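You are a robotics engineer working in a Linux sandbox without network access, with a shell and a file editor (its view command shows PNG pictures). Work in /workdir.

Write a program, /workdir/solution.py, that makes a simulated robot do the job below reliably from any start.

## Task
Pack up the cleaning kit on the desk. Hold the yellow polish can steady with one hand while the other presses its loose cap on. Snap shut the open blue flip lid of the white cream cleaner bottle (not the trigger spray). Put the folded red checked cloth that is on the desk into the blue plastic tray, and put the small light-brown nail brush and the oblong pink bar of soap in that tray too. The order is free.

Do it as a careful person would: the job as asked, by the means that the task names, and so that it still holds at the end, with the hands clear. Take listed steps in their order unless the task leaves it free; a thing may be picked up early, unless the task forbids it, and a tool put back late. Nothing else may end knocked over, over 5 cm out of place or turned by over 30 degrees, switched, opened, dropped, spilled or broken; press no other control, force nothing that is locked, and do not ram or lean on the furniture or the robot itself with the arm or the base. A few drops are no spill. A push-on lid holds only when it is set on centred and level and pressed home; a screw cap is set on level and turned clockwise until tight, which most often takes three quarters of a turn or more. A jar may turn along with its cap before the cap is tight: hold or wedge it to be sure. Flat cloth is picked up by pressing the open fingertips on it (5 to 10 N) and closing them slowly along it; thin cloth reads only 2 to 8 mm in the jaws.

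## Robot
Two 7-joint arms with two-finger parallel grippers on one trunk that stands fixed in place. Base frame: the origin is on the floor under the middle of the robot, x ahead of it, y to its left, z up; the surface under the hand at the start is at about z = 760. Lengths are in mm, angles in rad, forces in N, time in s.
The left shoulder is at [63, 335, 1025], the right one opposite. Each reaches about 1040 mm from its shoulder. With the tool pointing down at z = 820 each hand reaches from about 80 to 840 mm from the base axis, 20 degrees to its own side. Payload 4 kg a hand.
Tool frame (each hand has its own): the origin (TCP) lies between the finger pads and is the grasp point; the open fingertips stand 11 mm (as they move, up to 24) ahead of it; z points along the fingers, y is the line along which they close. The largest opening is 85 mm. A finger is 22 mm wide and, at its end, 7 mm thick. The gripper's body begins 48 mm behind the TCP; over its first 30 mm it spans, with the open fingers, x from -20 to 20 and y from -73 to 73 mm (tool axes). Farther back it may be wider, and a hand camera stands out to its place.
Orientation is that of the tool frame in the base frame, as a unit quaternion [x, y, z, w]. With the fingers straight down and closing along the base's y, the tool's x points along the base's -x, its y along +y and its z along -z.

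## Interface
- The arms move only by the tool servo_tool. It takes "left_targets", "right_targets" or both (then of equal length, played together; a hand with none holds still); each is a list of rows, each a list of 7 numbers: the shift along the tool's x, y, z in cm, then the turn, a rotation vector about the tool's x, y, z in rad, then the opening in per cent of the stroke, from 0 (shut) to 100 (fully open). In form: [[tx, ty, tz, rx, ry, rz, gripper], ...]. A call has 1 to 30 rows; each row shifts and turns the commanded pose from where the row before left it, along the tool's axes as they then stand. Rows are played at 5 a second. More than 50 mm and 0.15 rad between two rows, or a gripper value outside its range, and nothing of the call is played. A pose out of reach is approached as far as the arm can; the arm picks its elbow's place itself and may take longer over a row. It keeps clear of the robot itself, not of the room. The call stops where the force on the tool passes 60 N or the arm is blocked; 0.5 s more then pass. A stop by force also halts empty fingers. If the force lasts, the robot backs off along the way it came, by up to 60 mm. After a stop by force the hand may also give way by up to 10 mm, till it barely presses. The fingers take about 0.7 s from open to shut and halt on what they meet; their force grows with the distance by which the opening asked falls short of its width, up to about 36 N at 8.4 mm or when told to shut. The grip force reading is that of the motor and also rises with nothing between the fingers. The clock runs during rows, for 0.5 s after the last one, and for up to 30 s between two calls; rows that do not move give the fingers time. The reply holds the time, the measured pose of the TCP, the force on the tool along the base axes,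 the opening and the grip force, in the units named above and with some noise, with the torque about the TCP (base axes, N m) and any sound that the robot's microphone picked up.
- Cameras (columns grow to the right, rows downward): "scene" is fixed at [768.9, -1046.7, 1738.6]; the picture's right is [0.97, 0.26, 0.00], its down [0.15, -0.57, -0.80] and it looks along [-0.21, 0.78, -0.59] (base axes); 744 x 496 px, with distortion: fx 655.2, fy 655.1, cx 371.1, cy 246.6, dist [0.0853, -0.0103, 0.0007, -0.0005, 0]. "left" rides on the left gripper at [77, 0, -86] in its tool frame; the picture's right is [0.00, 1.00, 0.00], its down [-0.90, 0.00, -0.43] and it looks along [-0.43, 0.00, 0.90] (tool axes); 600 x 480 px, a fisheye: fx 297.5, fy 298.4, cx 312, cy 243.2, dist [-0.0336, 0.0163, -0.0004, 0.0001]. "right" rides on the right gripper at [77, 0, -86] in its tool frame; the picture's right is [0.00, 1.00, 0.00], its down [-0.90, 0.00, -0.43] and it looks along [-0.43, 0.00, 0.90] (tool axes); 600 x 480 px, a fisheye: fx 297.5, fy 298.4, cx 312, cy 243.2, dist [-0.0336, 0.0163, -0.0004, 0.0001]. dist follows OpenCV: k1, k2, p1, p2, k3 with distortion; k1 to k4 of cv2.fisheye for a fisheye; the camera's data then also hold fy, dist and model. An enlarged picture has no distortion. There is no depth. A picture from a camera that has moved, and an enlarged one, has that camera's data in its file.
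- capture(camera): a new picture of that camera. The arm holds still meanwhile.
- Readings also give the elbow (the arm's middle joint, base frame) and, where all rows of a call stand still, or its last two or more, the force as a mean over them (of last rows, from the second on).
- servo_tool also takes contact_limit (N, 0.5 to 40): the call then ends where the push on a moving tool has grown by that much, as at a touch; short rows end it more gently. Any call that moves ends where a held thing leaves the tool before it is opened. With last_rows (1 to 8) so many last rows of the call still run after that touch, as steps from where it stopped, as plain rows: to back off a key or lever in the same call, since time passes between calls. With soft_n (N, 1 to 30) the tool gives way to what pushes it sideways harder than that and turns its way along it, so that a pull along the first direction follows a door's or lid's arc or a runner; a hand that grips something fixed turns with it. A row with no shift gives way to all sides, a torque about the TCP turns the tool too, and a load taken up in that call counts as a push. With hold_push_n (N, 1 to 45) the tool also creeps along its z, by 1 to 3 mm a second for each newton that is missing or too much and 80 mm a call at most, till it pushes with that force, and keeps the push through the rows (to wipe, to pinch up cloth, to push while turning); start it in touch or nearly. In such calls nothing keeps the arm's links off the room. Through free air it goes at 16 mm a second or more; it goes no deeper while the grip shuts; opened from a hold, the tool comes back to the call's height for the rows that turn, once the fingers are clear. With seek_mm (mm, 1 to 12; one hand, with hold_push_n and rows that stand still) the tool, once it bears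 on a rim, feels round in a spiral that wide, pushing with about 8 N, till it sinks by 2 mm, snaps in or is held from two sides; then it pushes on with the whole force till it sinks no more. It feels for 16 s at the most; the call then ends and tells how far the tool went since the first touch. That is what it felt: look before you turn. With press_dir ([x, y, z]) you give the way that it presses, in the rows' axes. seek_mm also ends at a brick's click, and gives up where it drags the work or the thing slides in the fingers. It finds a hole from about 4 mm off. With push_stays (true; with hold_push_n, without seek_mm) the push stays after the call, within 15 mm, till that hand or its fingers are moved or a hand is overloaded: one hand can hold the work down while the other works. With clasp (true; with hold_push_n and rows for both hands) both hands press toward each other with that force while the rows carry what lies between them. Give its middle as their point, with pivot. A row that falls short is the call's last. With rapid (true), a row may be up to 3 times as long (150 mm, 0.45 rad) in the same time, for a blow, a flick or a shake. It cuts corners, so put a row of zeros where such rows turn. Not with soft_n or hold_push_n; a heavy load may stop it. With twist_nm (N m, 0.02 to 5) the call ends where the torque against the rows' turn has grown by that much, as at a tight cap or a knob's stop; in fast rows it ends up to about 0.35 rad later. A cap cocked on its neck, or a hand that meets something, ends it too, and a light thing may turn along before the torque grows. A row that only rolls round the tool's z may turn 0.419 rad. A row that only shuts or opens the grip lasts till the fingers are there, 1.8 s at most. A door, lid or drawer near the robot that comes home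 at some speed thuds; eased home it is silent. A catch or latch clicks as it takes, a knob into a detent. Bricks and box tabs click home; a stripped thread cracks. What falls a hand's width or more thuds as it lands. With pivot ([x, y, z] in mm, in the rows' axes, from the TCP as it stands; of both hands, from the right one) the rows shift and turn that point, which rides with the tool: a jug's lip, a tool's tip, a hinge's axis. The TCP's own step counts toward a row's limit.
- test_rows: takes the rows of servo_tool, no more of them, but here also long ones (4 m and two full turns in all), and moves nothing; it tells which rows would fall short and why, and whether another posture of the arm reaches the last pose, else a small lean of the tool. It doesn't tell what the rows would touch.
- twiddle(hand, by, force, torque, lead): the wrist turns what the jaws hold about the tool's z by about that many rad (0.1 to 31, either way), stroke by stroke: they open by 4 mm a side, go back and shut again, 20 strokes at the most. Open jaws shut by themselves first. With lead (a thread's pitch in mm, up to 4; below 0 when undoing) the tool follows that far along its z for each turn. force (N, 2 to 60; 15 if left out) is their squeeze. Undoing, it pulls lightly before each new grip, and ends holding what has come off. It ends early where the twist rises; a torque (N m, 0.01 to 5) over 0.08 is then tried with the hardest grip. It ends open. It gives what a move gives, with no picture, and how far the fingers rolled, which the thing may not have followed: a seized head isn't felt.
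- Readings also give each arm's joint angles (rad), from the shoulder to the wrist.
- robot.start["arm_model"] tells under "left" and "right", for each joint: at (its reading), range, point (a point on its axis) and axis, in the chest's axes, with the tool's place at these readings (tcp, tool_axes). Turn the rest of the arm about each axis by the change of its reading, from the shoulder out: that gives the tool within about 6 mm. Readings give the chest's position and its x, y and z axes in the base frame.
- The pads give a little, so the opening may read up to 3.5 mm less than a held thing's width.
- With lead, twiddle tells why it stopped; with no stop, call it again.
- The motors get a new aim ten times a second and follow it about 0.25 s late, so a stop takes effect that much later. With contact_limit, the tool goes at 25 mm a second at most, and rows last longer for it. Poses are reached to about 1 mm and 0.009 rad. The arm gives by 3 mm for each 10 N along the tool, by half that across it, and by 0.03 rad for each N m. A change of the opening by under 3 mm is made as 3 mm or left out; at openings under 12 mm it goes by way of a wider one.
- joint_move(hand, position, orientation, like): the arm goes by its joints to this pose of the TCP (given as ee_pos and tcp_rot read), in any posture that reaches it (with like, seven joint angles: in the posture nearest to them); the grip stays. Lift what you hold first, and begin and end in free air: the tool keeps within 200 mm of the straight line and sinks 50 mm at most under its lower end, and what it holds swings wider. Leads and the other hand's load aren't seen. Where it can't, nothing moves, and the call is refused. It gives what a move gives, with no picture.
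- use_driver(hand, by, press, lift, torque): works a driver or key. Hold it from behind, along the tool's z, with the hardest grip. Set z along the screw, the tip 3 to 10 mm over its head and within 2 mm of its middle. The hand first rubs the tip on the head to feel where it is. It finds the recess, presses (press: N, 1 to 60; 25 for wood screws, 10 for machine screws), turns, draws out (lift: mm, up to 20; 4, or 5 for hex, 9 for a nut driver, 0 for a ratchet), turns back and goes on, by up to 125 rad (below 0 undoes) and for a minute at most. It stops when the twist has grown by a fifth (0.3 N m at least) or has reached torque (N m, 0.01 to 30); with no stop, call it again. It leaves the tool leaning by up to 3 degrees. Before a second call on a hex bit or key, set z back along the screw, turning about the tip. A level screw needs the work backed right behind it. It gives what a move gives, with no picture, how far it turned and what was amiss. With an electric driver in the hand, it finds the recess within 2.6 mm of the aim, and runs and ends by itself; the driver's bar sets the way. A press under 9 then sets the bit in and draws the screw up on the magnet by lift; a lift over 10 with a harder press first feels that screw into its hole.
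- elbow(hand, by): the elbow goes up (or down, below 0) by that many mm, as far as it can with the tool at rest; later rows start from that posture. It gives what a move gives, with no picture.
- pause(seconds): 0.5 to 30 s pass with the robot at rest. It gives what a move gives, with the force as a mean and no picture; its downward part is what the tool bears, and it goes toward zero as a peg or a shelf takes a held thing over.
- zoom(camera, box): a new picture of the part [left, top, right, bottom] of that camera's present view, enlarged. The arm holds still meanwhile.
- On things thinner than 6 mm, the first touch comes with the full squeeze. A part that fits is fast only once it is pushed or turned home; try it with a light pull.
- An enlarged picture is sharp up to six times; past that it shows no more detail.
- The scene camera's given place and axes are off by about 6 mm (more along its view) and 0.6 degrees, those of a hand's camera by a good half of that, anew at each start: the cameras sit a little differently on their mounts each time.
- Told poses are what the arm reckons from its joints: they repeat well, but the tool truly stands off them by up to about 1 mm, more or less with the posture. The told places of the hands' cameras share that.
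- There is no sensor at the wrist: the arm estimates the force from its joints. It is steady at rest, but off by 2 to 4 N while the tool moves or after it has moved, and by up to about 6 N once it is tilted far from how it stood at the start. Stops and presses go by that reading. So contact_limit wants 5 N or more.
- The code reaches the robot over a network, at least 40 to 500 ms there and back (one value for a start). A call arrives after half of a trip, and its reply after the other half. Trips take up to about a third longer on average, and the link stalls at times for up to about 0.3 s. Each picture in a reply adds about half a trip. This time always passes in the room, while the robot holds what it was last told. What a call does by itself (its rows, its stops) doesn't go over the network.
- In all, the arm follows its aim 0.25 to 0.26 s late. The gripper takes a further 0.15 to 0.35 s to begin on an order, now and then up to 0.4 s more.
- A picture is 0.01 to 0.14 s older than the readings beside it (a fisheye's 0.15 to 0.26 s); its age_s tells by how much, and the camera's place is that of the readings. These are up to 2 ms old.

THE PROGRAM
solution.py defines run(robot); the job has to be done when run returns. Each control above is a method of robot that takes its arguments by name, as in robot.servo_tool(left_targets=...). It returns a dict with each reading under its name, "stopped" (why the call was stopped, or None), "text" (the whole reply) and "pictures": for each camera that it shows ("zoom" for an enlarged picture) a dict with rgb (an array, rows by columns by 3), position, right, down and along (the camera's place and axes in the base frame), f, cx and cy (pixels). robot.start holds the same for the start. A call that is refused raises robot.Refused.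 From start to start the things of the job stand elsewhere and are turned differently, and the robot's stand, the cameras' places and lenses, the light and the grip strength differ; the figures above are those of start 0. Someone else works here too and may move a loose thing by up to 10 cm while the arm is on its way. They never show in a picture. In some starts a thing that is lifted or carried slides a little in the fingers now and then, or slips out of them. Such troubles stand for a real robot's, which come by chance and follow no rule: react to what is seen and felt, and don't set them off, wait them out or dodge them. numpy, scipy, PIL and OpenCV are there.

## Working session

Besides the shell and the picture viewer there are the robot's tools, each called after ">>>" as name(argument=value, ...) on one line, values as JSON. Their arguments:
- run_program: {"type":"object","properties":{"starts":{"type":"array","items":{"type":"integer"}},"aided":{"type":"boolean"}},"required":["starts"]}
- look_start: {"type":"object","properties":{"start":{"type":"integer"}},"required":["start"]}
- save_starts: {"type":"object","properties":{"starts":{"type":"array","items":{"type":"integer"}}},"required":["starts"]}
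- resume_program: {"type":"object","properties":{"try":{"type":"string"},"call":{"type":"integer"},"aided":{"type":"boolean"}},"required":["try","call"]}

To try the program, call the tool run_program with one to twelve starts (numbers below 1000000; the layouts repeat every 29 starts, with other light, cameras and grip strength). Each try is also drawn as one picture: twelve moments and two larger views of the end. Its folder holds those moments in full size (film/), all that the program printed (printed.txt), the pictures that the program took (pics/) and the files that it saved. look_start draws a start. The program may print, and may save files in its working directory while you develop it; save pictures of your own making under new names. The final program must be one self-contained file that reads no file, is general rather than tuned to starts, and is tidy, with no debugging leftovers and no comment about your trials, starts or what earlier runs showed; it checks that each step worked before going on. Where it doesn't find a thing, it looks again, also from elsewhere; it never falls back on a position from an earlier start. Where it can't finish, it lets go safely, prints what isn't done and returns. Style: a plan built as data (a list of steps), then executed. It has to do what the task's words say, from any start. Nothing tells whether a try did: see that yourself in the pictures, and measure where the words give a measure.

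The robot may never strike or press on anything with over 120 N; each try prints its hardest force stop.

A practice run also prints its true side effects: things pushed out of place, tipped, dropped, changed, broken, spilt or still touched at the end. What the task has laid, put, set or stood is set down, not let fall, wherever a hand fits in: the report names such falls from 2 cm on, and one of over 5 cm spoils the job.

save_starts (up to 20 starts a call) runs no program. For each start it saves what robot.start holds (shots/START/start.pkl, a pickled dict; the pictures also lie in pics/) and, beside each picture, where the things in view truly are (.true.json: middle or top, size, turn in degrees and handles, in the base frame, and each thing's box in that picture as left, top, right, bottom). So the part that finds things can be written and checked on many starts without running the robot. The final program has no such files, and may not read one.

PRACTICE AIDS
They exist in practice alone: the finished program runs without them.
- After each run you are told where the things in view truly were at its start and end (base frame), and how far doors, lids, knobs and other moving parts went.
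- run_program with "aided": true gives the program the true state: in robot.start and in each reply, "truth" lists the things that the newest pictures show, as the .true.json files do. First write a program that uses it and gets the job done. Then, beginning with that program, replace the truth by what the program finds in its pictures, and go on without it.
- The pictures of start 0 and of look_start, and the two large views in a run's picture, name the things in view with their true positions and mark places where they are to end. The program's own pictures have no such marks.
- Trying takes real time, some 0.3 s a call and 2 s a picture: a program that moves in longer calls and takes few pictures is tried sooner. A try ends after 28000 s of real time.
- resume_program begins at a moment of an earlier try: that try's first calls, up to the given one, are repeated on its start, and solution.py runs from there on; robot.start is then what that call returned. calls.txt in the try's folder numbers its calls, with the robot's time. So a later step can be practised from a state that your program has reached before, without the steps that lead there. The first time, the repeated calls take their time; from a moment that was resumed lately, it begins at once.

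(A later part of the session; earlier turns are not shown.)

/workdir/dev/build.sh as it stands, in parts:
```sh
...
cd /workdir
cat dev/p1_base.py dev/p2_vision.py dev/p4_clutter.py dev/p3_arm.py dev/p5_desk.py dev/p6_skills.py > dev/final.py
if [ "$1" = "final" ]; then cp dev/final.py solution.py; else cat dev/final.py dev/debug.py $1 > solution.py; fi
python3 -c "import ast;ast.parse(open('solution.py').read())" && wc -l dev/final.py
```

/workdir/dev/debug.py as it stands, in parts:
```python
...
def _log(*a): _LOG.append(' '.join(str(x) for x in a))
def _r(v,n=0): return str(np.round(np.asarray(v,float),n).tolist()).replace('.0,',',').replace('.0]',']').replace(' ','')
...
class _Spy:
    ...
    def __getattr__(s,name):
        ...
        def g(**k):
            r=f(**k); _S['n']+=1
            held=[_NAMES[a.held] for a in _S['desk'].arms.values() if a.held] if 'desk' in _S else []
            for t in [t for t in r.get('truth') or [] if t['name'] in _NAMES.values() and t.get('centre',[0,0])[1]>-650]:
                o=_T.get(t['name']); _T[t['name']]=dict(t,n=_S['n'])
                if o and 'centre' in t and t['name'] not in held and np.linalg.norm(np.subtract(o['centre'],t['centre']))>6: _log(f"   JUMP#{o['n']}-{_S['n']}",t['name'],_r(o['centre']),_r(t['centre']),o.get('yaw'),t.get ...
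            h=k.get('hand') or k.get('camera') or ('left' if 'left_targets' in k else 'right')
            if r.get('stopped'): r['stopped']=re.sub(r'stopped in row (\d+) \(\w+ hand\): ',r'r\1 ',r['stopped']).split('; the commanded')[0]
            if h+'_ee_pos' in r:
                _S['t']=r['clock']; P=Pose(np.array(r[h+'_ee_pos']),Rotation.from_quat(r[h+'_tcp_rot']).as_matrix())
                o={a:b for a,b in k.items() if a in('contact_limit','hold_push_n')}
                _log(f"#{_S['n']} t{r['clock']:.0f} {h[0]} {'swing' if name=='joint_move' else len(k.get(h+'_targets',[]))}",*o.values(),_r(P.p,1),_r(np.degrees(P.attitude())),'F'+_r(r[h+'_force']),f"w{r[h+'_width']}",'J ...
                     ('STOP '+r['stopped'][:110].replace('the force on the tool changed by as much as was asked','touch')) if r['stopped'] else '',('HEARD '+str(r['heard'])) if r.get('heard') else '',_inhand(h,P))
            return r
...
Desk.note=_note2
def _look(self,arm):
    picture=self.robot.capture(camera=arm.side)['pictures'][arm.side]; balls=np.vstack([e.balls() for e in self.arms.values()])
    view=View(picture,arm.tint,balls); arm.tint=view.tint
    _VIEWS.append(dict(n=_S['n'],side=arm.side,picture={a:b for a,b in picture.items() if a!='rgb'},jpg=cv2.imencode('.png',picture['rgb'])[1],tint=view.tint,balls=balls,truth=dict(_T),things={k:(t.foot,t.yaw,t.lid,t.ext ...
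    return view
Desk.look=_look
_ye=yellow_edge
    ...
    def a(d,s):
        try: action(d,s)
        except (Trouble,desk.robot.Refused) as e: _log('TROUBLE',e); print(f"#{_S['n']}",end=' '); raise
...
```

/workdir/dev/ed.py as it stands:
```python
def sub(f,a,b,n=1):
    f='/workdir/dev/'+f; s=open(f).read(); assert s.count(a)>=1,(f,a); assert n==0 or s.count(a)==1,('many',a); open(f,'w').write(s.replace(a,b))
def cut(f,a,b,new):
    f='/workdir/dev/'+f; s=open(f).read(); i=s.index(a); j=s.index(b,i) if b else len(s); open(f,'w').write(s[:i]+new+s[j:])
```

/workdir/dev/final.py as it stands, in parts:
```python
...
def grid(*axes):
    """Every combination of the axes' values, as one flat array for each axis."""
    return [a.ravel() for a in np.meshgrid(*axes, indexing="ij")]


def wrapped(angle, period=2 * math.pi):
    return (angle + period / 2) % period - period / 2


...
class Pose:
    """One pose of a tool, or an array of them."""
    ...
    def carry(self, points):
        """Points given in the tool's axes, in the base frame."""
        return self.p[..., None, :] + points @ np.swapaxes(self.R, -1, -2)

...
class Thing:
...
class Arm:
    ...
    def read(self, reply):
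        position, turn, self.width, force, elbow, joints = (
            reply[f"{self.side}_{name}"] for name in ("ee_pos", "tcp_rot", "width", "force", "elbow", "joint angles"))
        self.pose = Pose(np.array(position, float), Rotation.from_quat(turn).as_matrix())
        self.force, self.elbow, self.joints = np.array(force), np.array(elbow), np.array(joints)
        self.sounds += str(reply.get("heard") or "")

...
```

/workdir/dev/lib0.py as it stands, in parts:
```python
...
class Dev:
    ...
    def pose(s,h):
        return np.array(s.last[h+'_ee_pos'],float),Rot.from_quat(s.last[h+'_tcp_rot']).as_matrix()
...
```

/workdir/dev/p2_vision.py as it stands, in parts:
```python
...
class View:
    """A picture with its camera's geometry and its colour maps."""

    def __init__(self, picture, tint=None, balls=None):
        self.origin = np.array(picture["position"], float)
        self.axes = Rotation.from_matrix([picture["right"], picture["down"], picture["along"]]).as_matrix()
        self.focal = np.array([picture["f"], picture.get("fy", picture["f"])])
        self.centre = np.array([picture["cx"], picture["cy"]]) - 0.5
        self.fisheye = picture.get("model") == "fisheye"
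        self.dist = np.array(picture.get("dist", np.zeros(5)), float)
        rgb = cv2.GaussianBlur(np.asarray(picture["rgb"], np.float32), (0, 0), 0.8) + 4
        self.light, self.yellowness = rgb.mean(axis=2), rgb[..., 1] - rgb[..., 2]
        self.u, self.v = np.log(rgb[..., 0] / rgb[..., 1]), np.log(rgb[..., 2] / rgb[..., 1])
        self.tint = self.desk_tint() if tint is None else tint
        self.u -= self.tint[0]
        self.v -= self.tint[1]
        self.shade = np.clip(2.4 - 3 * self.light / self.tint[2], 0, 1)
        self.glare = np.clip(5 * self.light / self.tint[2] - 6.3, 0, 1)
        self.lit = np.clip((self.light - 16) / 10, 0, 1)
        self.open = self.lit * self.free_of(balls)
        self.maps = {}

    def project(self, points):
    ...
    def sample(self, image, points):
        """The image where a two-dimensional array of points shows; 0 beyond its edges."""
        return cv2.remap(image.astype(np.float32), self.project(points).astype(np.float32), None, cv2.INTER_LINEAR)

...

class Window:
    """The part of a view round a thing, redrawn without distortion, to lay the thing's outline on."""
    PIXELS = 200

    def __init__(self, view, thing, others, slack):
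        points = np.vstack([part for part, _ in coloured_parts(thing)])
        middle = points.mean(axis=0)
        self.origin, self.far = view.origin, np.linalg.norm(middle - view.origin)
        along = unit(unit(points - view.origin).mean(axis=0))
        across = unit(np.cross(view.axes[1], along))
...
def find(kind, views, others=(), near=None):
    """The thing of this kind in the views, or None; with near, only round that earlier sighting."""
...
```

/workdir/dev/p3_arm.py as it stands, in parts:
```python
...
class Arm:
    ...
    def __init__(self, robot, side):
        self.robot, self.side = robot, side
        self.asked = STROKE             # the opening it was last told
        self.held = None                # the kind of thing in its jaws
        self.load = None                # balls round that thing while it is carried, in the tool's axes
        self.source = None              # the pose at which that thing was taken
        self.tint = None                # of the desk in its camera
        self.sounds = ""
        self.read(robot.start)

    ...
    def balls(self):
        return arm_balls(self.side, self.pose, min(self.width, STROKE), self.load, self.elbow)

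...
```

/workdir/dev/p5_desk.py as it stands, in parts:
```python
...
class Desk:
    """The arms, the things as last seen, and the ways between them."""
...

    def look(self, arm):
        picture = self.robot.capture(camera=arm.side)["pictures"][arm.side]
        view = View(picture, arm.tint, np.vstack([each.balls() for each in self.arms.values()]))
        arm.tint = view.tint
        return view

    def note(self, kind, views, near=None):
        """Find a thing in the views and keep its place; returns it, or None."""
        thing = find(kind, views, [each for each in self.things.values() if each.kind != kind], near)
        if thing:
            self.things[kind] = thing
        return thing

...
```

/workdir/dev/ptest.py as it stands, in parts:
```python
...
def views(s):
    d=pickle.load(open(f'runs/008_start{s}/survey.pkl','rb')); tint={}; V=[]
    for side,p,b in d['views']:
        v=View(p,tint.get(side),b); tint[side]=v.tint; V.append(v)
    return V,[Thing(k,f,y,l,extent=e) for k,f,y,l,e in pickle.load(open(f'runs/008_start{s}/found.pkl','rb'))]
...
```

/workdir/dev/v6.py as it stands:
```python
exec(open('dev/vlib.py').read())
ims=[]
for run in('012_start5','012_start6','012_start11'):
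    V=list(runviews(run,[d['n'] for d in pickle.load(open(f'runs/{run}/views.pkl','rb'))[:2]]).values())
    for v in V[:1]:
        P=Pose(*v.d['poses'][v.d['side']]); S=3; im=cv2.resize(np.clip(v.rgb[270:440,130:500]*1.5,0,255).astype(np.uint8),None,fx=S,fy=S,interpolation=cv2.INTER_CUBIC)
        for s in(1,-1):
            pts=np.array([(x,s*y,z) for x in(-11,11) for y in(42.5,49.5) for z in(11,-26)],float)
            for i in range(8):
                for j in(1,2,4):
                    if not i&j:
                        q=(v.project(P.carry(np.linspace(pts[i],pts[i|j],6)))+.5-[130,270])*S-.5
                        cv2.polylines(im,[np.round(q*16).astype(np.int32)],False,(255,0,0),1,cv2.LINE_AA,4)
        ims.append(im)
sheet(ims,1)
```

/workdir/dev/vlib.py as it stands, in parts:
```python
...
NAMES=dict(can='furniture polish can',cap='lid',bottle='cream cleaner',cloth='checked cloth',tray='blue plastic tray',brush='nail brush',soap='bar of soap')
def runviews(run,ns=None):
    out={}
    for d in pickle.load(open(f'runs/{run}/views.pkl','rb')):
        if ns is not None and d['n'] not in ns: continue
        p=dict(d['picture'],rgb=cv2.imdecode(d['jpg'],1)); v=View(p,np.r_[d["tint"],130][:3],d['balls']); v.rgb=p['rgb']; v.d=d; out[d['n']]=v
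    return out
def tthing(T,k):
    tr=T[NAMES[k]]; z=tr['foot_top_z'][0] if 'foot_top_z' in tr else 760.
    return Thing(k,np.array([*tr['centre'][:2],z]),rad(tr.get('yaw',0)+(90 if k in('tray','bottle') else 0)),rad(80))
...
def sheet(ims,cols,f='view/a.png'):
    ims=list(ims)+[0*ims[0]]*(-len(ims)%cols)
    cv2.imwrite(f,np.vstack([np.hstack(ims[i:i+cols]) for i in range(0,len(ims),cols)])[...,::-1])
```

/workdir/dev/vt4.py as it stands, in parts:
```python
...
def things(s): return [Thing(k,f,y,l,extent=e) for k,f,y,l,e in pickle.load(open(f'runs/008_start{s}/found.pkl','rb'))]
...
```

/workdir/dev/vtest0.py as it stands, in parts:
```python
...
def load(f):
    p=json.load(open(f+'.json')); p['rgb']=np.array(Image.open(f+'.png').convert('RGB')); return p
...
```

```bash
cd /workdir; python3 dev/v6.py; python3 - <<'E'
import pickle,json
for run in ('012_start5','012_start6','012_start11'):
    V=pickle.load(open(f'runs/{run}/views.pkl','rb'))
    d=V[0]; print(run,{k:v for k,v in d['picture'].items()}, d['poses'][d['side']])
E
ls shots | head -30; ls shots/0 shots/0/pics; cat shots/0/pics/*left.json
```

```text
012_start5 {'position': array([ 450. , -339.1, 1243.6]), 'right': array([ 0.088 , -0.9961,  0.0013]), 'down': array([-0.9786, -0.0867, -0.1864]), 'along': array([ 0.1858,  0.0152, -0.9825]), 'f': 297.5, 'cx': 312.0, 'cy': 243.2, 'fy': 298.4, 'dist': array([-0.0336,  0.0163, -0.0004,  0.0001]), 'model': 'fisheye', 'age_s': 0.224} (array([ 439.8, -340.6, 1129.6]), array([[ 8.03032911e-01,  8.59751875e-02,  5.89700272e-01],
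       [ 6.97897859e-02, -9.96296934e-01,  5.02175802e-02],
       [ 5.91834039e-01,  8.28686152e-04, -8.06059417e-01]]))
012_start6 {'position': array([ 451.7, -338.4, 1244. ]), 'right': array([ 0.0876, -0.9961,  0.0012]), 'down': array([-0.9797, -0.0864, -0.1809]), 'along': array([ 0.1803,  0.0146, -0.9835]), 'f': 297.5, 'cx': 312.0, 'cy': 243.2, 'fy': 298.4, 'dist': array([-0.0336,  0.0163, -0.0004,  0.0001]), 'model': 'fisheye', 'age_s': 0.201} (array([ 440.2, -340.5, 1129.6]), array([[ 8.06613271e-01,  8.84838151e-02,  5.84419067e-01],
       [ 7.12241475e-02, -9.96077348e-01,  5.25074951e-02],
       [ 5.86772658e-01, -7.28492461e-04, -8.09751392e-01]]))
012_start11 {'position': array([ 451.8, -338.8, 1243.9]), 'right': array([ 0.0874, -0.9962,  0.    ]), 'down': array([-0.9789, -0.0859, -0.1853]), 'along': array([ 0.1845,  0.0162, -0.9827]), 'f': 297.5, 'cx': 312.0, 'cy': 243.2, 'fy': 298.4, 'dist': array([-0.0336,  0.0163, -0.0004,  0.0001]), 'model': 'fisheye', 'age_s': 0.214} (array([ 439.7, -340.2, 1129.9]), array([[ 0.80452108,  0.08530375,  0.5877662 ],
       [ 0.07043007, -0.99635155,  0.04819952],
       [ 0.58973336,  0.00261889, -0.80759377]]))
0
1
10
11
12
13
14
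15
16
17
18
19
2
3
4
5
6
7
8
9
shots/0:
pics
start.pkl

shots/0/pics:
000_left.json
000_left.png
000_left.true.json
000_right.json
000_right.png
000_right.true.json
000_scene.json
000_scene.png
000_scene.true.json
{"position": [288.6, 88.3, 1245.6], "right": [0.0031, 1.0, 0.0004], "down": [0.9016, -0.0029, 0.4325], "along": [0.4325, -0.001, -0.9016], "f": 297.5, "cx": 312.0, "cy": 243.2, "fy": 298.4, "dist": [-0.0336, 0.0163, -0.0004, 0.0001], "model": "fisheye", "age_s": 0.191}
```

View /workdir/view/a.png

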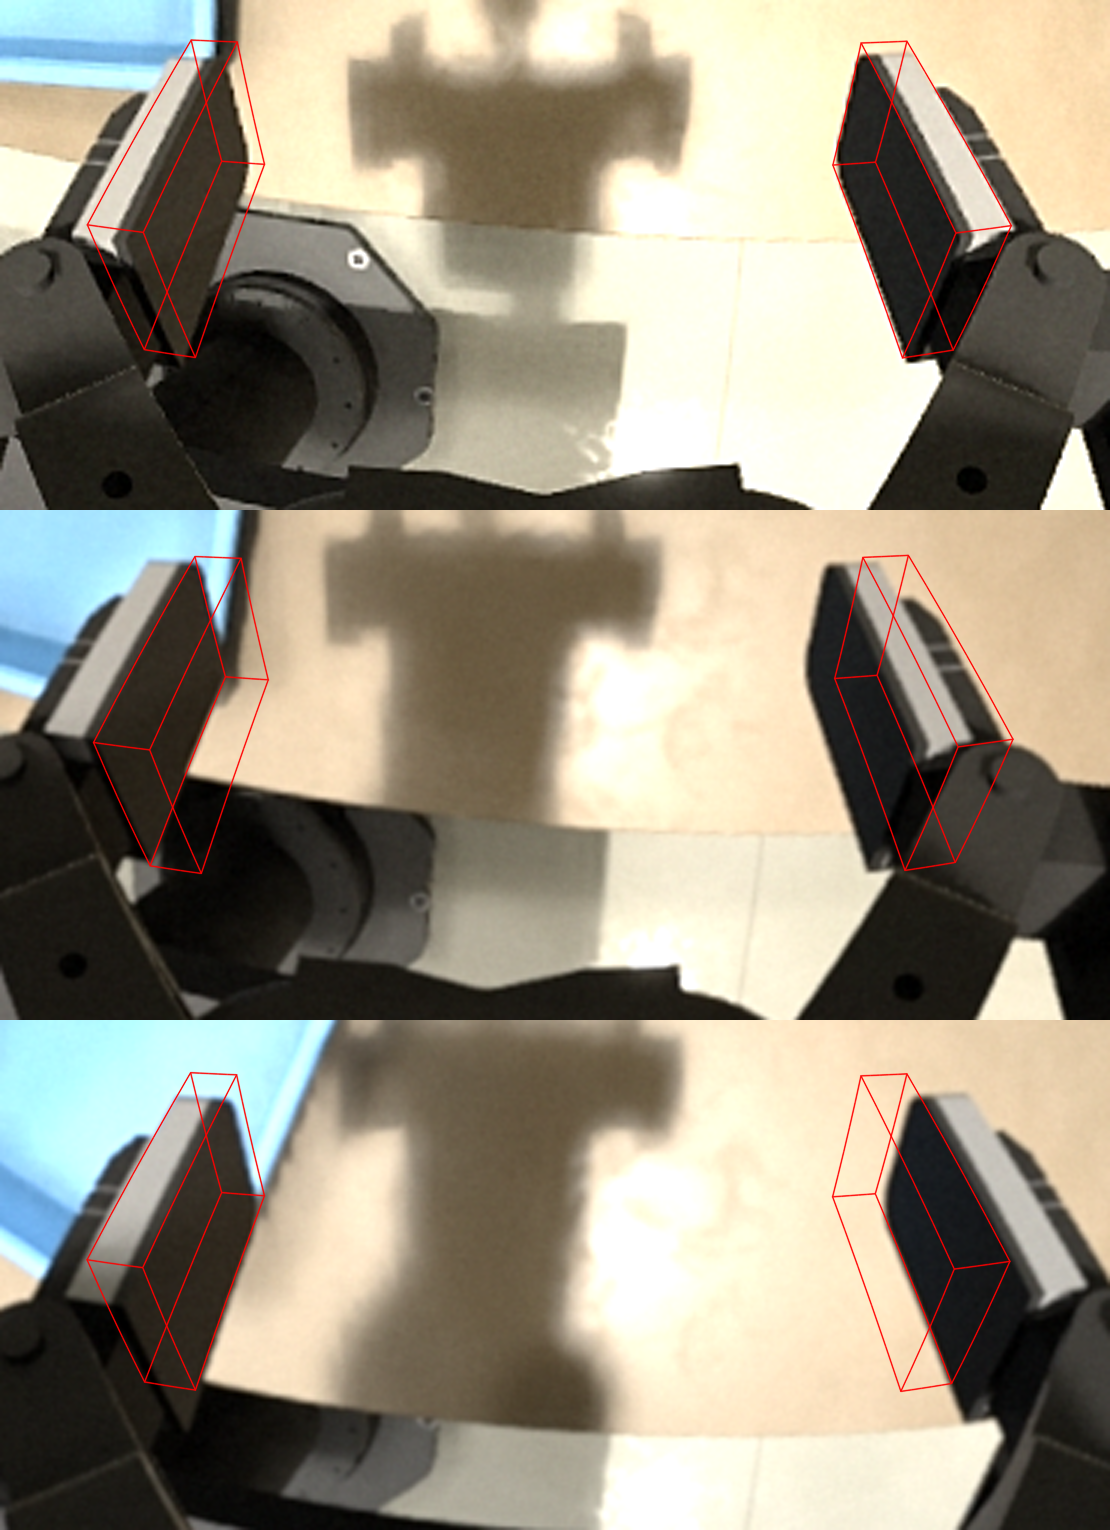

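```bash
cd /workdir; cat > dev/c1.py <<'E'
exec(open('dev/vlib.py').read())
def pad_edges(step=0.9):
    along,across=np.linspace(-22,7,8),np.linspace(-8,8,6)
    pts=[((11,44.3,z),(0,1,0)) for z in along]+[((-11,42.7,z),(-1,0,0)) for z in along]+[((x,42.7,11),(0,0,1)) for x in across]
    pts+=[((11,50,z),(0,-1,0)) for z in along[:4]]
    p,n=np.array(pts,float).transpose(1,0,2)
    p,n=np.vstack([p,p*[1,-1,1]]),np.vstack([n,n*[1,-1,1]])
    return p-step*n,p+step*n
def mount(shots,show=False):
    best=np.zeros(3)
    for step,n in((1.2,9),(0.25,5)):
        offs=best+step*np.column_stack(grid(*[np.arange(-n,n+1)]*3))
        sc=0
        for v,P in shots:
            dark,bright=(v.sample(np.log(v.light+10),P.carry((e-offs[:,None]).reshape(-1,3)).reshape(len(offs),-1,3)) for e in pad_edges())
            sc=sc+np.tanh(bright-dark).mean(axis=1)/len(shots)
        best=offs[np.argmax(sc)]
    return best,sc.max()
if __name__=='__main__':
  A=[];ims=[]
  for s in range(20):
    st=pickle.load(open(f'shots/{s}/start.pkl','rb')); line=f'{s:2d}'
    for side in('left','right'):
        v=View(st['pictures'][side],np.array([0,0,130.])); P=Pose(np.array(st[side+'_ee_pos']),Rotation.from_quat(st[side+'_tcp_rot']).as_matrix())
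        b,sc=mount([(v,P)]); A.append(b); line+=f' | {np.round(b,1)} {sc:.2f}'
        rs=sorted(glob.glob(f'runs/01*_start{s}/views.pkl'))
        if rs:
            D=[d for d in pickle.load(open(rs[-1],'rb'))[:4] if d['side']==side]
            for d in D:
                w=View(dict(d['picture'],rgb=cv2.imdecode(d['jpg'],1)),np.array([0,0,130.]))
                b2,sc=mount([(w,Pose(*d['poses'][side]))]); line+=f' d{np.round(b2-b,1).tolist()} {sc:.2f}'
        if s in(5,6,11) and side=='right':
            S=3; im=cv2.resize(np.clip(st['pictures'][side]['rgb'][270:440,130:500]*1.5,0,255).astype(np.uint8),None,fx=S,fy=S,interpolation=cv2.INTER_CUBIC)
            for q in (v.project(P.carry(pad_edges(0)[0]-b))+.5-[130,270])*S-.5: cv2.circle(im,np.round(q*16).astype(int).tolist(),24,(255,0,0),-1,cv2.LINE_AA,4)
            ims.append(im[:380])
    print(line)
  print(np.mean(A,0),np.std(A,0)); sheet(ims,1)
E
python3 dev/c1.py
```

```text
 0 | [3.6 0.2 0.2] 0.62 d[-0.2, -0.5, 0.0] 0.59 d[0.0, -0.8, -0.2] 0.60 | [ 1.  -1.4 -2.6] 0.46 d[0.2, -1.6, 0.4] 0.56 d[0.5, -1.9, 0.2] 0.48
 1 | [-1.2 -1.7  2.4] 0.62 d[-0.2, 0.5, 0.2] 0.61 d[0.0, 0.5, 0.2] 0.65 | [ 4.1 -0.7 -3.2] 0.53 d[-0.8, 0.7, 0.8] 0.54 d[-1.0, 0.7, 0.2] 0.53
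 2 | [ 1.4 -0.2 -2.6] 0.61 d[-0.2, -0.2, 0.0] 0.60 d[0.0, 0.0, 0.0] 0.59 | [-4.6  0.  -0.7] 0.56 d[0.5, -1.0, 0.2] 0.59 d[0.7, -0.5, 0.2] 0.58
 3 | [-0.7 -1.4 -3.4] 0.61 d[0.2, 0.0, -0.2] 0.56 d[0.4, -0.2, -0.2] 0.60 | [-2.  -0.5 -0.7] 0.56 d[1.7, 0.0, 0.2] 0.62 d[1.4, 0.0, -0.5] 0.55
 4 | [ 1.2  0.5 -3.2] 0.57 d[-0.5, 0.4, 0.0] 0.57 d[-1.0, 0.2, 0.7] 0.59 | [ 3.6 -0.5 -5.6] 0.55 d[-0.5, 0.2, -0.2] 0.60 d[-0.2, 0.2, 0.0] 0.53
 5 | [-1.  -1.7 -1.7] 0.60 d[1.0, -0.2, 0.3] 0.59 d[0.7, -0.4, 0.2] 0.57 | [-2.6  0.2  2.4] 0.58 d[1.4, 0.4, 0.0] 0.56 d[1.7, 0.2, -1.2] 0.61
 6 | [-2.6  0.  -1.2] 0.61 d[0.2, -0.2, -0.2] 0.61 d[0.5, 0.0, -0.5] 0.57 | [-1.7  4.6  0.8] 0.56 d[0.2, 1.2, 0.2] 0.55 d[0.2, 1.2, -0.2] 0.58
 7 | [0.5 3.4 1.2] 0.54 d[0.0, -0.7, 0.0] 0.52 d[0.0, -0.9, -0.2] 0.55 | [ 0.4 -0.7  2.2] 0.59 d[0.2, -1.2, 0.2] 0.59 d[-0.2, -1.2, 1.0] 0.56
 8 | [-7.   0.2  3.8] 0.63 d[0.2, 0.7, -0.0] 0.59 d[-0.2, 1.0, -0.2] 0.62 | [ 1.9 -2.4  2.4] 0.61 d[0.0, 1.0, 0.2] 0.63 d[0.0, 1.0, -0.5] 0.61
 9 | [ 3.6  2.6 -6.2] 0.59 d[-0.2, -0.5, -0.4] 0.59 d[-0.5, -0.2, 0.2] 0.59 | [-2.4  0.7  0.8] 0.60 d[-0.7, -0.7, 1.0] 0.61 d[-0.5, -0.4, -0.3] 0.58
10 | [0.  3.8 5.8] 0.63 d[-0.5, -0.8, 0.2] 0.59 d[-1.0, -1.4, -0.2] 0.61 | [ 4.6 -1.7 -5.8] 0.59 d[0.2, -1.4, -0.2] 0.64 d[0.5, -1.2, -0.3] 0.57
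11 | [ 4.1  1.  -1.7] 0.63 d[-0.8, 1.0, 0.4] 0.59 d[-0.5, 1.0, -0.7] 0.65 | [-4.1 -4.  10.8] 0.60 d[-1.2, 0.7, -0.5] 0.60 d[-1.0, 0.5, -0.7] 0.62
12 | [-0.5 -1.7  0.5] 0.51 d[0.5, 0.5, 0.4] 0.52 d[0.8, -0.2, 0.0] 0.54 | [ 0.2  0.  -0.2] 0.51 d[1.4, 1.7, 0.5] 0.57 d[1.2, 1.2, 0.7] 0.57
13 | [-0.8  0.7 -1.9] 0.48 | [-0.7  3.4 -0.2] 0.53
14 | [ 2.9  1.2 -1.2] 0.60 | [-1.  -0.2 -1.2] 0.58
15 | [-2.6  1.7  9.8] 0.69 | [-1.4  1.4  3.4] 0.63
16 | [ 0.2  1.7 -0.1] 0.63 | [ 0.7 -2.4 -1.4] 0.55
17 | [-2.6  1.9  1. ] 0.62 | [ 3.8 -2.9 -3.6] 0.57
18 | [-5.   4.3  1.2] 0.64 | [-3.4  2.6 -1.7] 0.58
19 | [ 2.2 -1.2  1.2] 0.56 | [-2.2  2.6 -2.4] 0.52
[-0.2475   0.33375 -0.06625] [2.75033975 2.02155223 3.49137128]
```

View /workdir/view/a.png

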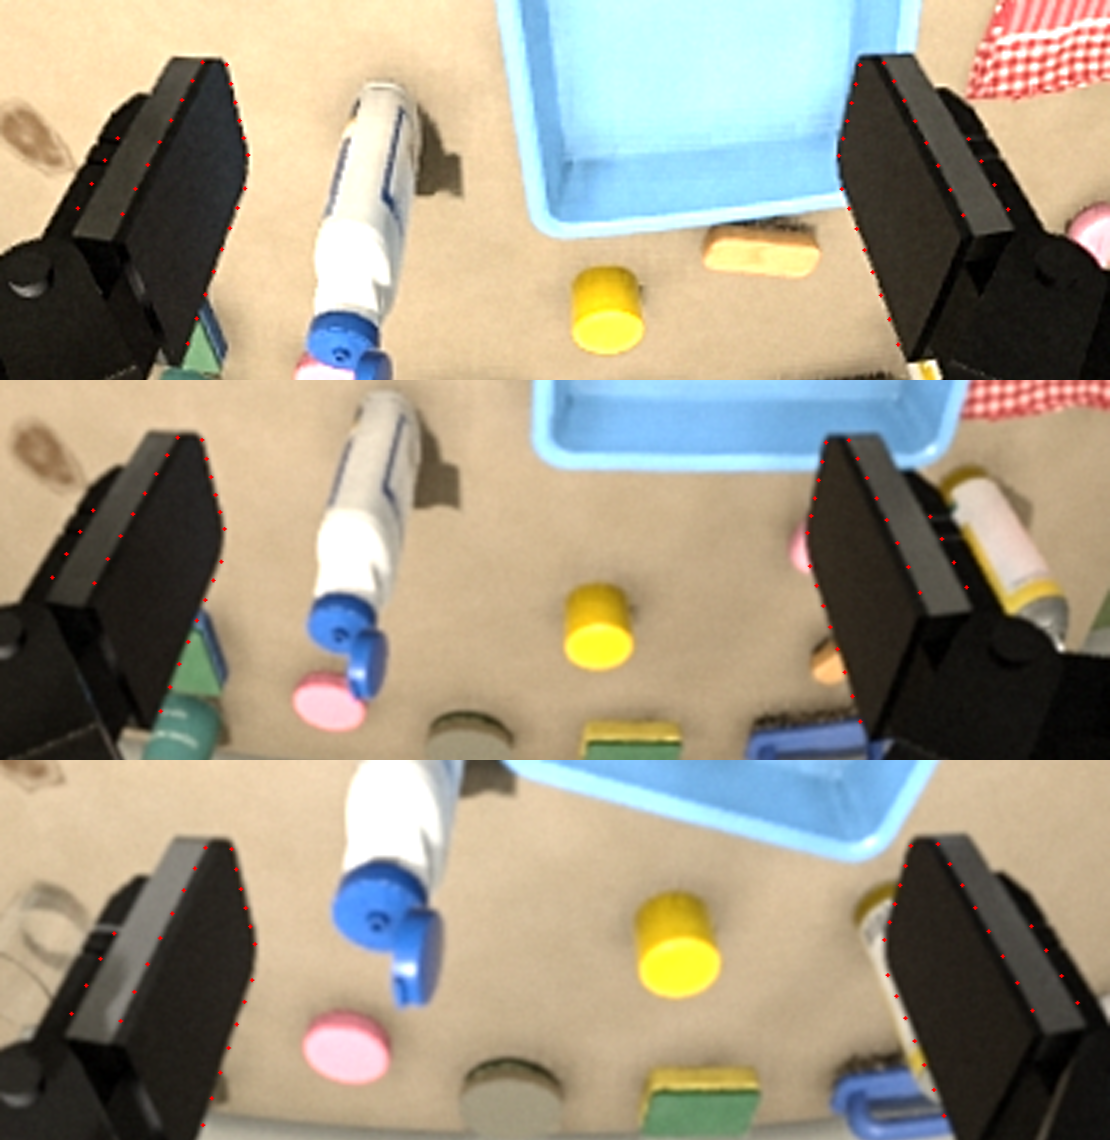

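```bash
cd /workdir; cat dev/vt9.py; cat dev/vt8.py; cat dev/v3.py dev/v5.py; python3 - <<'E'
exec(open('/workdir/dev/ed.py').read())
sub('p2_vision.py','''    def __init__(self, picture, tint=None, balls=None):
        self.origin = np.array(picture["position"], float)
''','''    def __init__(self, picture, tint=None, balls=None, shift=0.0):
        self.origin = np.array(picture["position"], float) + shift
''')
sub('p2_vision.py','''class Window:
''','''def mount_error(view, tool):
    """How far a hand's camera sits off its told place, in the tool's axes: the shift that best lays
    the edges of the dark pads of the open fingers on the picture."""
    along = np.linspace(-22, 7, 8)
    edges = [((11, 44.3, z), (0, 1, 0)) for z in along] + [((-11, 42.7, z), (-1, 0, 0)) for z in along]
    edges += [((11, 50, z), (0, -1, 0)) for z in along[:4]] + [((x, 42.7, 11), (0, 0, 1)) for x in np.linspace(-8, 8, 6)]
    points, outward = np.swapaxes(np.vstack([edges, np.multiply(edges, [1, -1, 1])]), 0, 1)
    best = np.zeros(3)
    for step, count in ((1.2, 13), (0.25, 5)):
        shifts = best + step * np.column_stack(grid(*[np.arange(-count, count + 1)] * 3))
        inside, outside = (view.sample(np.log(view.light + 10), tool.carry(points + mm * outward) - (shifts @ tool.R.T)[:, None])
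                           for mm in (-0.9, 0.9))
        best = shifts[np.argmax(np.tanh(outside - inside).mean(axis=1))]
    return best


class Window:
''')
sub('p3_arm.py','''        self.tint = None                # of the desk in its camera
''','''        self.tint = None                # of the desk in its camera
        self.mount = None               # how far that camera sits off its told place
''')
cut('p5_desk.py','    def look(self, arm):','    def note(','''    def look(self, arm):
        picture = self.robot.capture(camera=arm.side)["pictures"][arm.side]
        if arm.mount is None:
            view = View(picture)
            arm.tint, arm.mount = view.tint, mount_error(view, arm.pose)
        return View(picture, arm.tint, np.vstack([each.balls() for each in self.arms.values()]), arm.pose.R @ arm.mount)

''')
cut('debug.py','def _look(self,arm):','Desk.look=_look','''_lk=Desk.look
def _look(self,arm):
    first=arm.mount is None; view=_lk(self,arm); picture=_S['pic']; balls=np.vstack([e.balls() for e in self.arms.values()])
    if first: _log('   mount',arm.side,_r(arm.mount,1))
    _VIEWS.append(dict(n=_S['n'],side=arm.side,shift=arm.pose.R@arm.mount,picture={a:b for a,b in picture.items() if a!='rgb'},jpg=cv2.imencode('.png',picture['rgb'])[1],tint=view.tint,balls=balls,truth=dict(_T),things={k:(t.foot,t.yaw,t.lid,t.extent) for k,t in self.things.items()},poses={s:(a.pose.p,a.pose.R) for s,a in self.arms.items()}))
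    return view
''')
sub('debug.py',"""            r=f(**k); _S['n']+=1
""","""            r=f(**k); _S['n']+=1
            if name=='capture': _S['pic']=r['pictures'][k['camera']]
""")
cut('vlib.py','def runviews','def tthing','''import os
CAL=not os.environ.get('NOCAL')
def runviews(run,ns=None):
    out={}; M={}
    for d in pickle.load(open(f'runs/{run}/views.pkl','rb')):
        P=Pose(*d['poses'][d['side']])
        if 'shift' not in d and d['side'] not in M: M[d['side']]=mount_error(View(dict(d['picture'],rgb=cv2.imdecode(d['jpg'],1))),P)*CAL
        if ns is not None and d['n'] not in ns: continue
        p=dict(d['picture'],rgb=cv2.imdecode(d['jpg'],1)); v=View(p,np.r_[d["tint"],130][:3],d['balls'],d['shift'] if 'shift' in d else P.R@M[d['side']]); v.rgb=p['rgb']; v.d=d; out[d['n']]=v
    return out
''')
E
dev/build.sh
```

```text
# replay every logged sighting of the given runs with the present finder
exec(open('dev/vlib.py').read())
import re
kinds=sys.argv[1].split(',')
for run in sys.argv[2:]:
    V=runviews(run); ns=list(V); line=run+':'
    for m in re.finditer(r'see#(\d+) (\w+) (\d+) ',open(f'runs/{run}/log.txt').read()):
        n,k,c=int(m[1]),m[2],int(m[3])
        if k not in kinds: continue
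        i=ns.index(n); vs=[V[j] for j in ns[i-c+1:i+1]]; d=vs[-1].d
        if NAMES[k] not in d['truth']: continue
        th={a:Thing(a,f,y,l,extent=e) for a,(f,y,l,e,*_) in d['things'].items()}; tr=tthing(d['truth'],k); o=[t for a,t in th.items() if a!=k]
        t=find(k,vs,o,(replace(tr,foot=tr.foot*[1,1,0]+[3,3,760]) if k in th else None))
        if t is None: line+=f' {k[:2]}{n}:NONE'; continue
        e=np.linalg.norm((t.foot-tr.foot)[:2]); dy=abs(np.degrees(wrapped(t.yaw-tr.yaw,np.pi)))*(k not in('can','cap'))
        line+=' %s%d:%.0f'%(k[:2],n,100*agreement(t,[Window(v,t,o,20) for v in vs])[0])+(f'(e{e:.0f},{dy:.0f}d)' if e>6 or dy>6 else '')
    print(line,flush=True)
exec(open('dev/vlib.py').read())
exec(open('dev/vtest2.py').read().split("\n#MAIN")[0])
def surveys():
    for s in ALL: T,V,B=loadrun(s); yield s,T,V,B[:2]
    for r in sorted(glob.glob('runs/01*')):
        ds=pickle.load(open(r+'/views.pkl','rb'))[:6]; V=list(runviews(r[5:],[d['n'] for d in ds]).values())
        T={}
        for v in V[3::-1]: T.update(v.d['truth'])
        yield r[5:],T,V[:4],V[4:]
#MAIN
for s,T,V,B in surveys():
    c=tthing(T,'can').foot; line=f'{s}:'
    for foot in likely_places('can',V,(250,1080),(-620,600)):
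        t=Thing('can',foot); W=[Window(v,t,[],45) for v in V]; t=fitted(t,W,'xy',(10,4,2,.7)); q=agreement(t,W)
        line+=f" {'T'+str(np.round(t.foot-c)[:2]) if np.linalg.norm(t.foot-c)<20 else 'f'} {q[0]:.2f}/{q[1]:.1f}"
    b=find('bottle',V); print(line,'|',err('bottle',b,T,V,()),err('bottle',find('bottle',B,(),b),T,B,()))
exec(open('dev/vlib.py').read())
for run,ns in(('010_start2',[86,88,100,102,104]),('010_start3',[84,86,98,102])):
    V=runviews(run,ns)
    for n in ns:
        v=V[n]; T=v.d['truth']; can=tthing(T,'can').foot+BAND[1]*UP; cap=tthing(T,'cap').foot; R=v.d['poses']['left'][1]
        try:
            a=yellow_edge(v,can+[4,-4,0],False); line=f'{run} {n} can {np.round((a-can)@R,1)}'
            if cap[2]>900: b=yellow_edge(v,cap+[-4,4,0],True); line+=f' cap {np.round((b-cap)@R,1)}'
            print(line)
        except Trouble as e: print(e)
exec(open('dev/vlib.py').read())
# usage: v5.py run:n:kind ...
ims=[]
for a in sys.argv[1:]:
    run,n,k=a.split(':'); n=int(n); ds=[d['n'] for d in pickle.load(open(f'runs/{run}/views.pkl','rb'))]; n=min(ds,key=lambda m:abs(m-n))
    v=runviews(run,[n])[n]; t=tthing(v.d['truth'],k); ims.append(crop(v,t,230,1.9))
    p=np.round(v.project(t.foot+[0,0,t.size[2]])).astype(int).clip(4,[595,475]); sl=np.s_[p[1]-4:p[1]+5,p[0]-4:p[0]+5]
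    print(a,n,'u %.2f v %.2f light %.0f'%(v.u[sl].mean(),v.v[sl].mean(),v.light[sl].mean()))
sheet(ims,3)
1428 dev/final.py
```

```bash
cd /workdir; cat > dev/vt10.py <<'E'
# replay sightings: position error of each, with lid angle for the bottle
exec(open('dev/vlib.py').read())
import re
kinds=sys.argv[1].split(',')
for run in sys.argv[2:]:
    V=runviews(run); ns=list(V); line=run[4:]+':'
    for m in re.finditer(r'see#(\d+) (\w+) (\d+) ',open(f'runs/{run}/log.txt').read()):
        n,k,c=int(m[1]),m[2],int(m[3])
        if k not in kinds: continue
        i=ns.index(n); vs=[V[j] for j in ns[i-c+1:i+1]]; d=vs[-1].d
        if NAMES[k] not in d['truth']: continue
        th={a:Thing(a,f,y,l,extent=e) for a,(f,y,l,e,*_) in d['things'].items()}; tr=tthing(d['truth'],k); o=[t for a,t in th.items() if a!=k]
        t=find(k,vs,o,(replace(tr,foot=tr.foot*[1,1,0]+[3,3,760]) if k in th else None))
        if t is None: line+=f' {k[:2]}{n}:NONE'; continue
        line+=' %s%d:%.1f'%(k[:2],c,np.linalg.norm((t.foot-tr.foot)[:2]))+(f'/{np.degrees(t.lid):.0f}/{np.degrees(wrapped(t.yaw-tr.yaw)):.0f}' if k=='bottle' else '')
    print(line,flush=True)
E
R="011_start0 012_start5 012_start6 012_start8 012_start9 012_start10 012_start11"
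(NOCAL=1 python3 dev/vt10.py bottle,soap,cap $R > /tmp/a.txt &  python3 dev/vt10.py bottle,soap,cap $R > /tmp/b.txt; wait); cat /tmp/a.txt; echo; cat /tmp/b.txt
```

```text
start0: bo4:2.8/75/2 ca4:4.1 so4:2.9 bo2:3.0/75/-1 bo1:3.0/80/-4 bo2:3.0/0/-23 so1:2.3 so1:3.0 so1:2.0 ca1:3.2 ca1:3.7
start5: ca4:4.7 bo4:2.8/81/0 so4:1.0 bo2:1.7/80/-5 bo1:2.3/78/1 bo2:2.5/2/27 so1:3.8 so1:2.9 so1:3.8 ca1:1.0 ca1:1.0
start6: ca4:6.0 bo4:6.7/81/7 so4:4.3 bo2:7.2/78/1 bo1:6.4/80/3 bo2:6.5/0/164 so1:1.1 so1:1.0 so1:1.0 ca1:7.0 ca1:6.3 ca4:4.0 bo4:6.3/0/12 so4:4.4 ca1:1.7 ca1:3.8
start8: ca4:5.7 bo4:3.3/83/4 so4:6.8 bo2:3.2/80/1 bo1:3.4/80/0 bo2:3.2/0/179 so1:4.9 so1:3.8 so1:5.2
start9: ca4:4.1 bo4:2.7/78/-3 so4:2.6 bo2:4.3/78/2 bo1:3.8/82/0 bo2:3.0/3/-23 so1:3.3 so1:2.9 so1:2.3 ca1:5.2 ca1:2.3
start10: ca4:2.8 bo4:4.5/82/-9 so4:1.8 bo2:3.4/77/-2 bo1:8.6/66/-87 bo2:4.4/0/-37 so1:4.4 so1:4.4 so1:4.2 ca1:3.0 ca1:3.0
start11: ca4:1.5 bo4:1.5/81/0 so8:NONE bo2:5.2/5/9 bo1:8.1/80/7 bo2:4.8/30/-11 bo2:4.4/38/173 bo1:6.7/9/39 bo2:6.3/30/-6 bo2:4.4/37/175 bo1:3.2/3/-9 bo2:4.4/25/-7 so1:2.0 so1:1.7 so1:5.7 ca4:0.5 bo4:5.8/31/-154 so4:2.9 ca1:3.8 ca1:5.2 bo2:4.4/37/172 bo1:6.4/8/-2 bo2:5.2/28/-14 bo2:5.2/28/-11 bo1:3.9/4/-9 bo2:5.2/30/-11 bo2:6.2/31/-2 bo1:4.4/3/-8 bo2:2.5/27/-12

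start0: bo4:0.7/78/2 ca4:2.1 so4:3.3 bo2:0.4/77/-2 bo1:1.0/81/-1 bo2:0.4/0/-17 so1:1.0 so1:1.0 so1:1.7 ca1:0.4 ca1:0.4
start5: ca4:3.7 bo4:2.8/78/1 so4:2.0 bo2:0.4/79/-5 bo1:3.0/80/3 bo2:2.0/0/-152 so1:2.0 so1:1.0 so1:2.4 ca1:0.4 ca1:1.0
start6: ca4:1.5 bo4:1.3/80/4 so4:1.4 bo2:1.4/78/2 bo1:1.7/80/1 bo2:1.0/0/-19 so1:2.3 so1:3.0 so1:2.4 ca1:1.0 ca1:1.0 ca4:1.5 bo4:1.0/2/-172 so4:2.4 ca1:1.0 ca1:0.4
start8: ca4:4.2 bo4:2.8/81/5 so4:3.9 bo2:1.4/77/0 bo1:1.0/66/-23 bo2:1.4/0/-4 so1:1.7 so1:0.4 so1:2.5
start9: ca4:2.8 bo4:0.7/81/-4 so4:1.3 bo2:1.0/77/0 bo1:1.7/79/2 bo2:0.4/0/-31 so1:1.0 so1:1.4 so1:1.0 ca1:2.0 ca1:0.4
start10: ca4:2.0 bo4:1.5/79/-3 so4:3.4 bo2:0.4/78/0 bo1:1.0/72/-18 bo2:0.4/0/-26 so1:1.0 so1:1.7 so1:0.4 ca1:1.0 ca1:1.0
start11: ca4:0.7 bo4:1.5/81/2 so8:NONE bo2:1.0/77/0 bo1:1.6/80/1 bo2:0.4/0/-5 bo2:1.0/0/-10 bo1:1.7/0/-141 bo2:1.0/0/-1 bo2:1.0/0/-8 bo1:1.0/0/167 bo2:1.4/0/-4 so1:2.5 so1:1.0 so1:3.7 ca4:0.4 bo4:3.2/20/-170 so4:0.4 ca1:1.4 ca1:2.4 bo2:1.0/0/170 bo1:2.3/0/-134 bo2:1.0/0/160 bo2:1.0/0/-11 bo1:1.6/0/-12 bo2:1.0/0/-12 bo2:1.4/0/-18 bo1:2.5/0/-3 bo2:1.7/0/172
```

```bash
cd /workdir; python3 dev/vt10.py can 011_start0 011_start3 012_start5 012_start6 012_start7 012_start8 012_start9 012_start10 012_start11 012_start12; grep -h -B3 -A3 "left the tool" runs/011_start1/log.txt runs/012_start6/log.txt runs/012_start11/log.txt | cut -c1-220
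```

```text
start0: ca4:3.6 ca1:12.4 ca1:8.3
start3: ca4:4.8 ca4:4.4 ca1:9.9 ca1:10.3
start5: ca4:8.4 ca1:18.4 ca1:7.1
start6: ca4:2.1 ca1:4.3 ca1:5.0 ca4:1.7 ca1:5.1 ca1:4.3
start7: ca4:4.1 ca1:5.1 ca1:5.8
start8: ca4:4.2 ca1:9.0
start9: ca4:4.9 ca1:15.4 ca1:7.9
start10: ca4:6.1 ca1:11.2 ca1:5.8
start11: ca4:1.8 ca4:2.0 ca1:6.4 ca1:5.8
start12: ca4:2.0 ca1:7.6 ca1:6.6
#92 t219 l 9 14 [720,315.1,780.9] [62,0] F[0,-1,-0] w85.2 J[0.4,0.9,-0.4,1.2,-0.9]   
#93 t221 l 2 [719.9,315.3,781.8] [62,0] F[1,-1,-2] w54.0 J[0.4,0.9,-0.4,1.2,-0.9]   
#94 t222 l 3 [719.6,315.2,826.3] [62,0] F[0,-3,-2] w54.0 J[0.4,0.9,-0.4,1.3,-0.9]   [soap [1,-0,6] t2]
#95 t228 l 29 [603.4,76.3,984] [-55,13] F[1,0,-1] w2.0 J[0,1.3,-0.1,1,0.6] STOP r22 the held thing left the tool; the commanded pose is now the measured one HEARD thud [soap [-94,-23,182] t84]
TROUBLE the left hand was stopped: r22 the held thing left the tool; the commanded pose is now the measured one
== let_go left cpu20
== put_back left cpu20
TROUBLE the soap is not in the left hand, whose jaws read 2 mm
--
   JUMP#96-97 lid [800,-140,786] [799,-134,786] 0.0 3.0 0
#97 t229 r 2 [800.2,-132.6,795.4] [15,31] F[-1,1,-0] w51.3 J[-0.1,1.2,0.2,0.4,-0.2]   
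#98 t231 r 3 [799.5,-133.1,840] [15,31] F[-1,0,-2] w51.3 J[-0.1,1.2,0.2,0.5,-0.2]   [cap [-6,0,7] t0]
#99 t234 r 19 [770.2,-17.4,854] [25,31] F[0,0,-1] w46.9 J[-0.2,1.1,0.3,0.5,-0.2] STOP r6 the held thing left the tool  [cap [-39,20,56] t0]
TROUBLE the right hand was stopped: r6 the held thing left the tool
== let_go right cpu20
== put_back right cpu20
TROUBLE the cap is not in the right hand, whose jaws read 47 mm
--
#112 t253 l 8 14 [636.2,301.6,784.5] [1,0] F[-0,-1,0] w72.5 J[0.3,1.4,-0.3,0.9,0.2]   
#113 t255 l 2 [636.2,301.5,785] [1,0] F[-0,-1,0] w35.5 J[0.3,1.4,-0.3,0.9,0.2]   
#114 t257 l 3 [635.8,302.2,829.8] [1,0] F[1,-0,-2] w35.5 J[0.3,1.3,-0.3,1,0.1]   [brush [4,-1,8] t0]
#115 t259 l 17 [617.8,215.1,844.1] [-18,0] F[-1,0,1] w0.0 J[0.2,1.3,-0.2,1,0.2] STOP r4 the held thing left the tool  [brush [-10,-65,67] t0]
TROUBLE the left hand was stopped: r4 the held thing left the tool
== let_go left cpu28
== put_back left cpu28
TROUBLE the brush is not in the left hand, whose jaws read 0 mm
```

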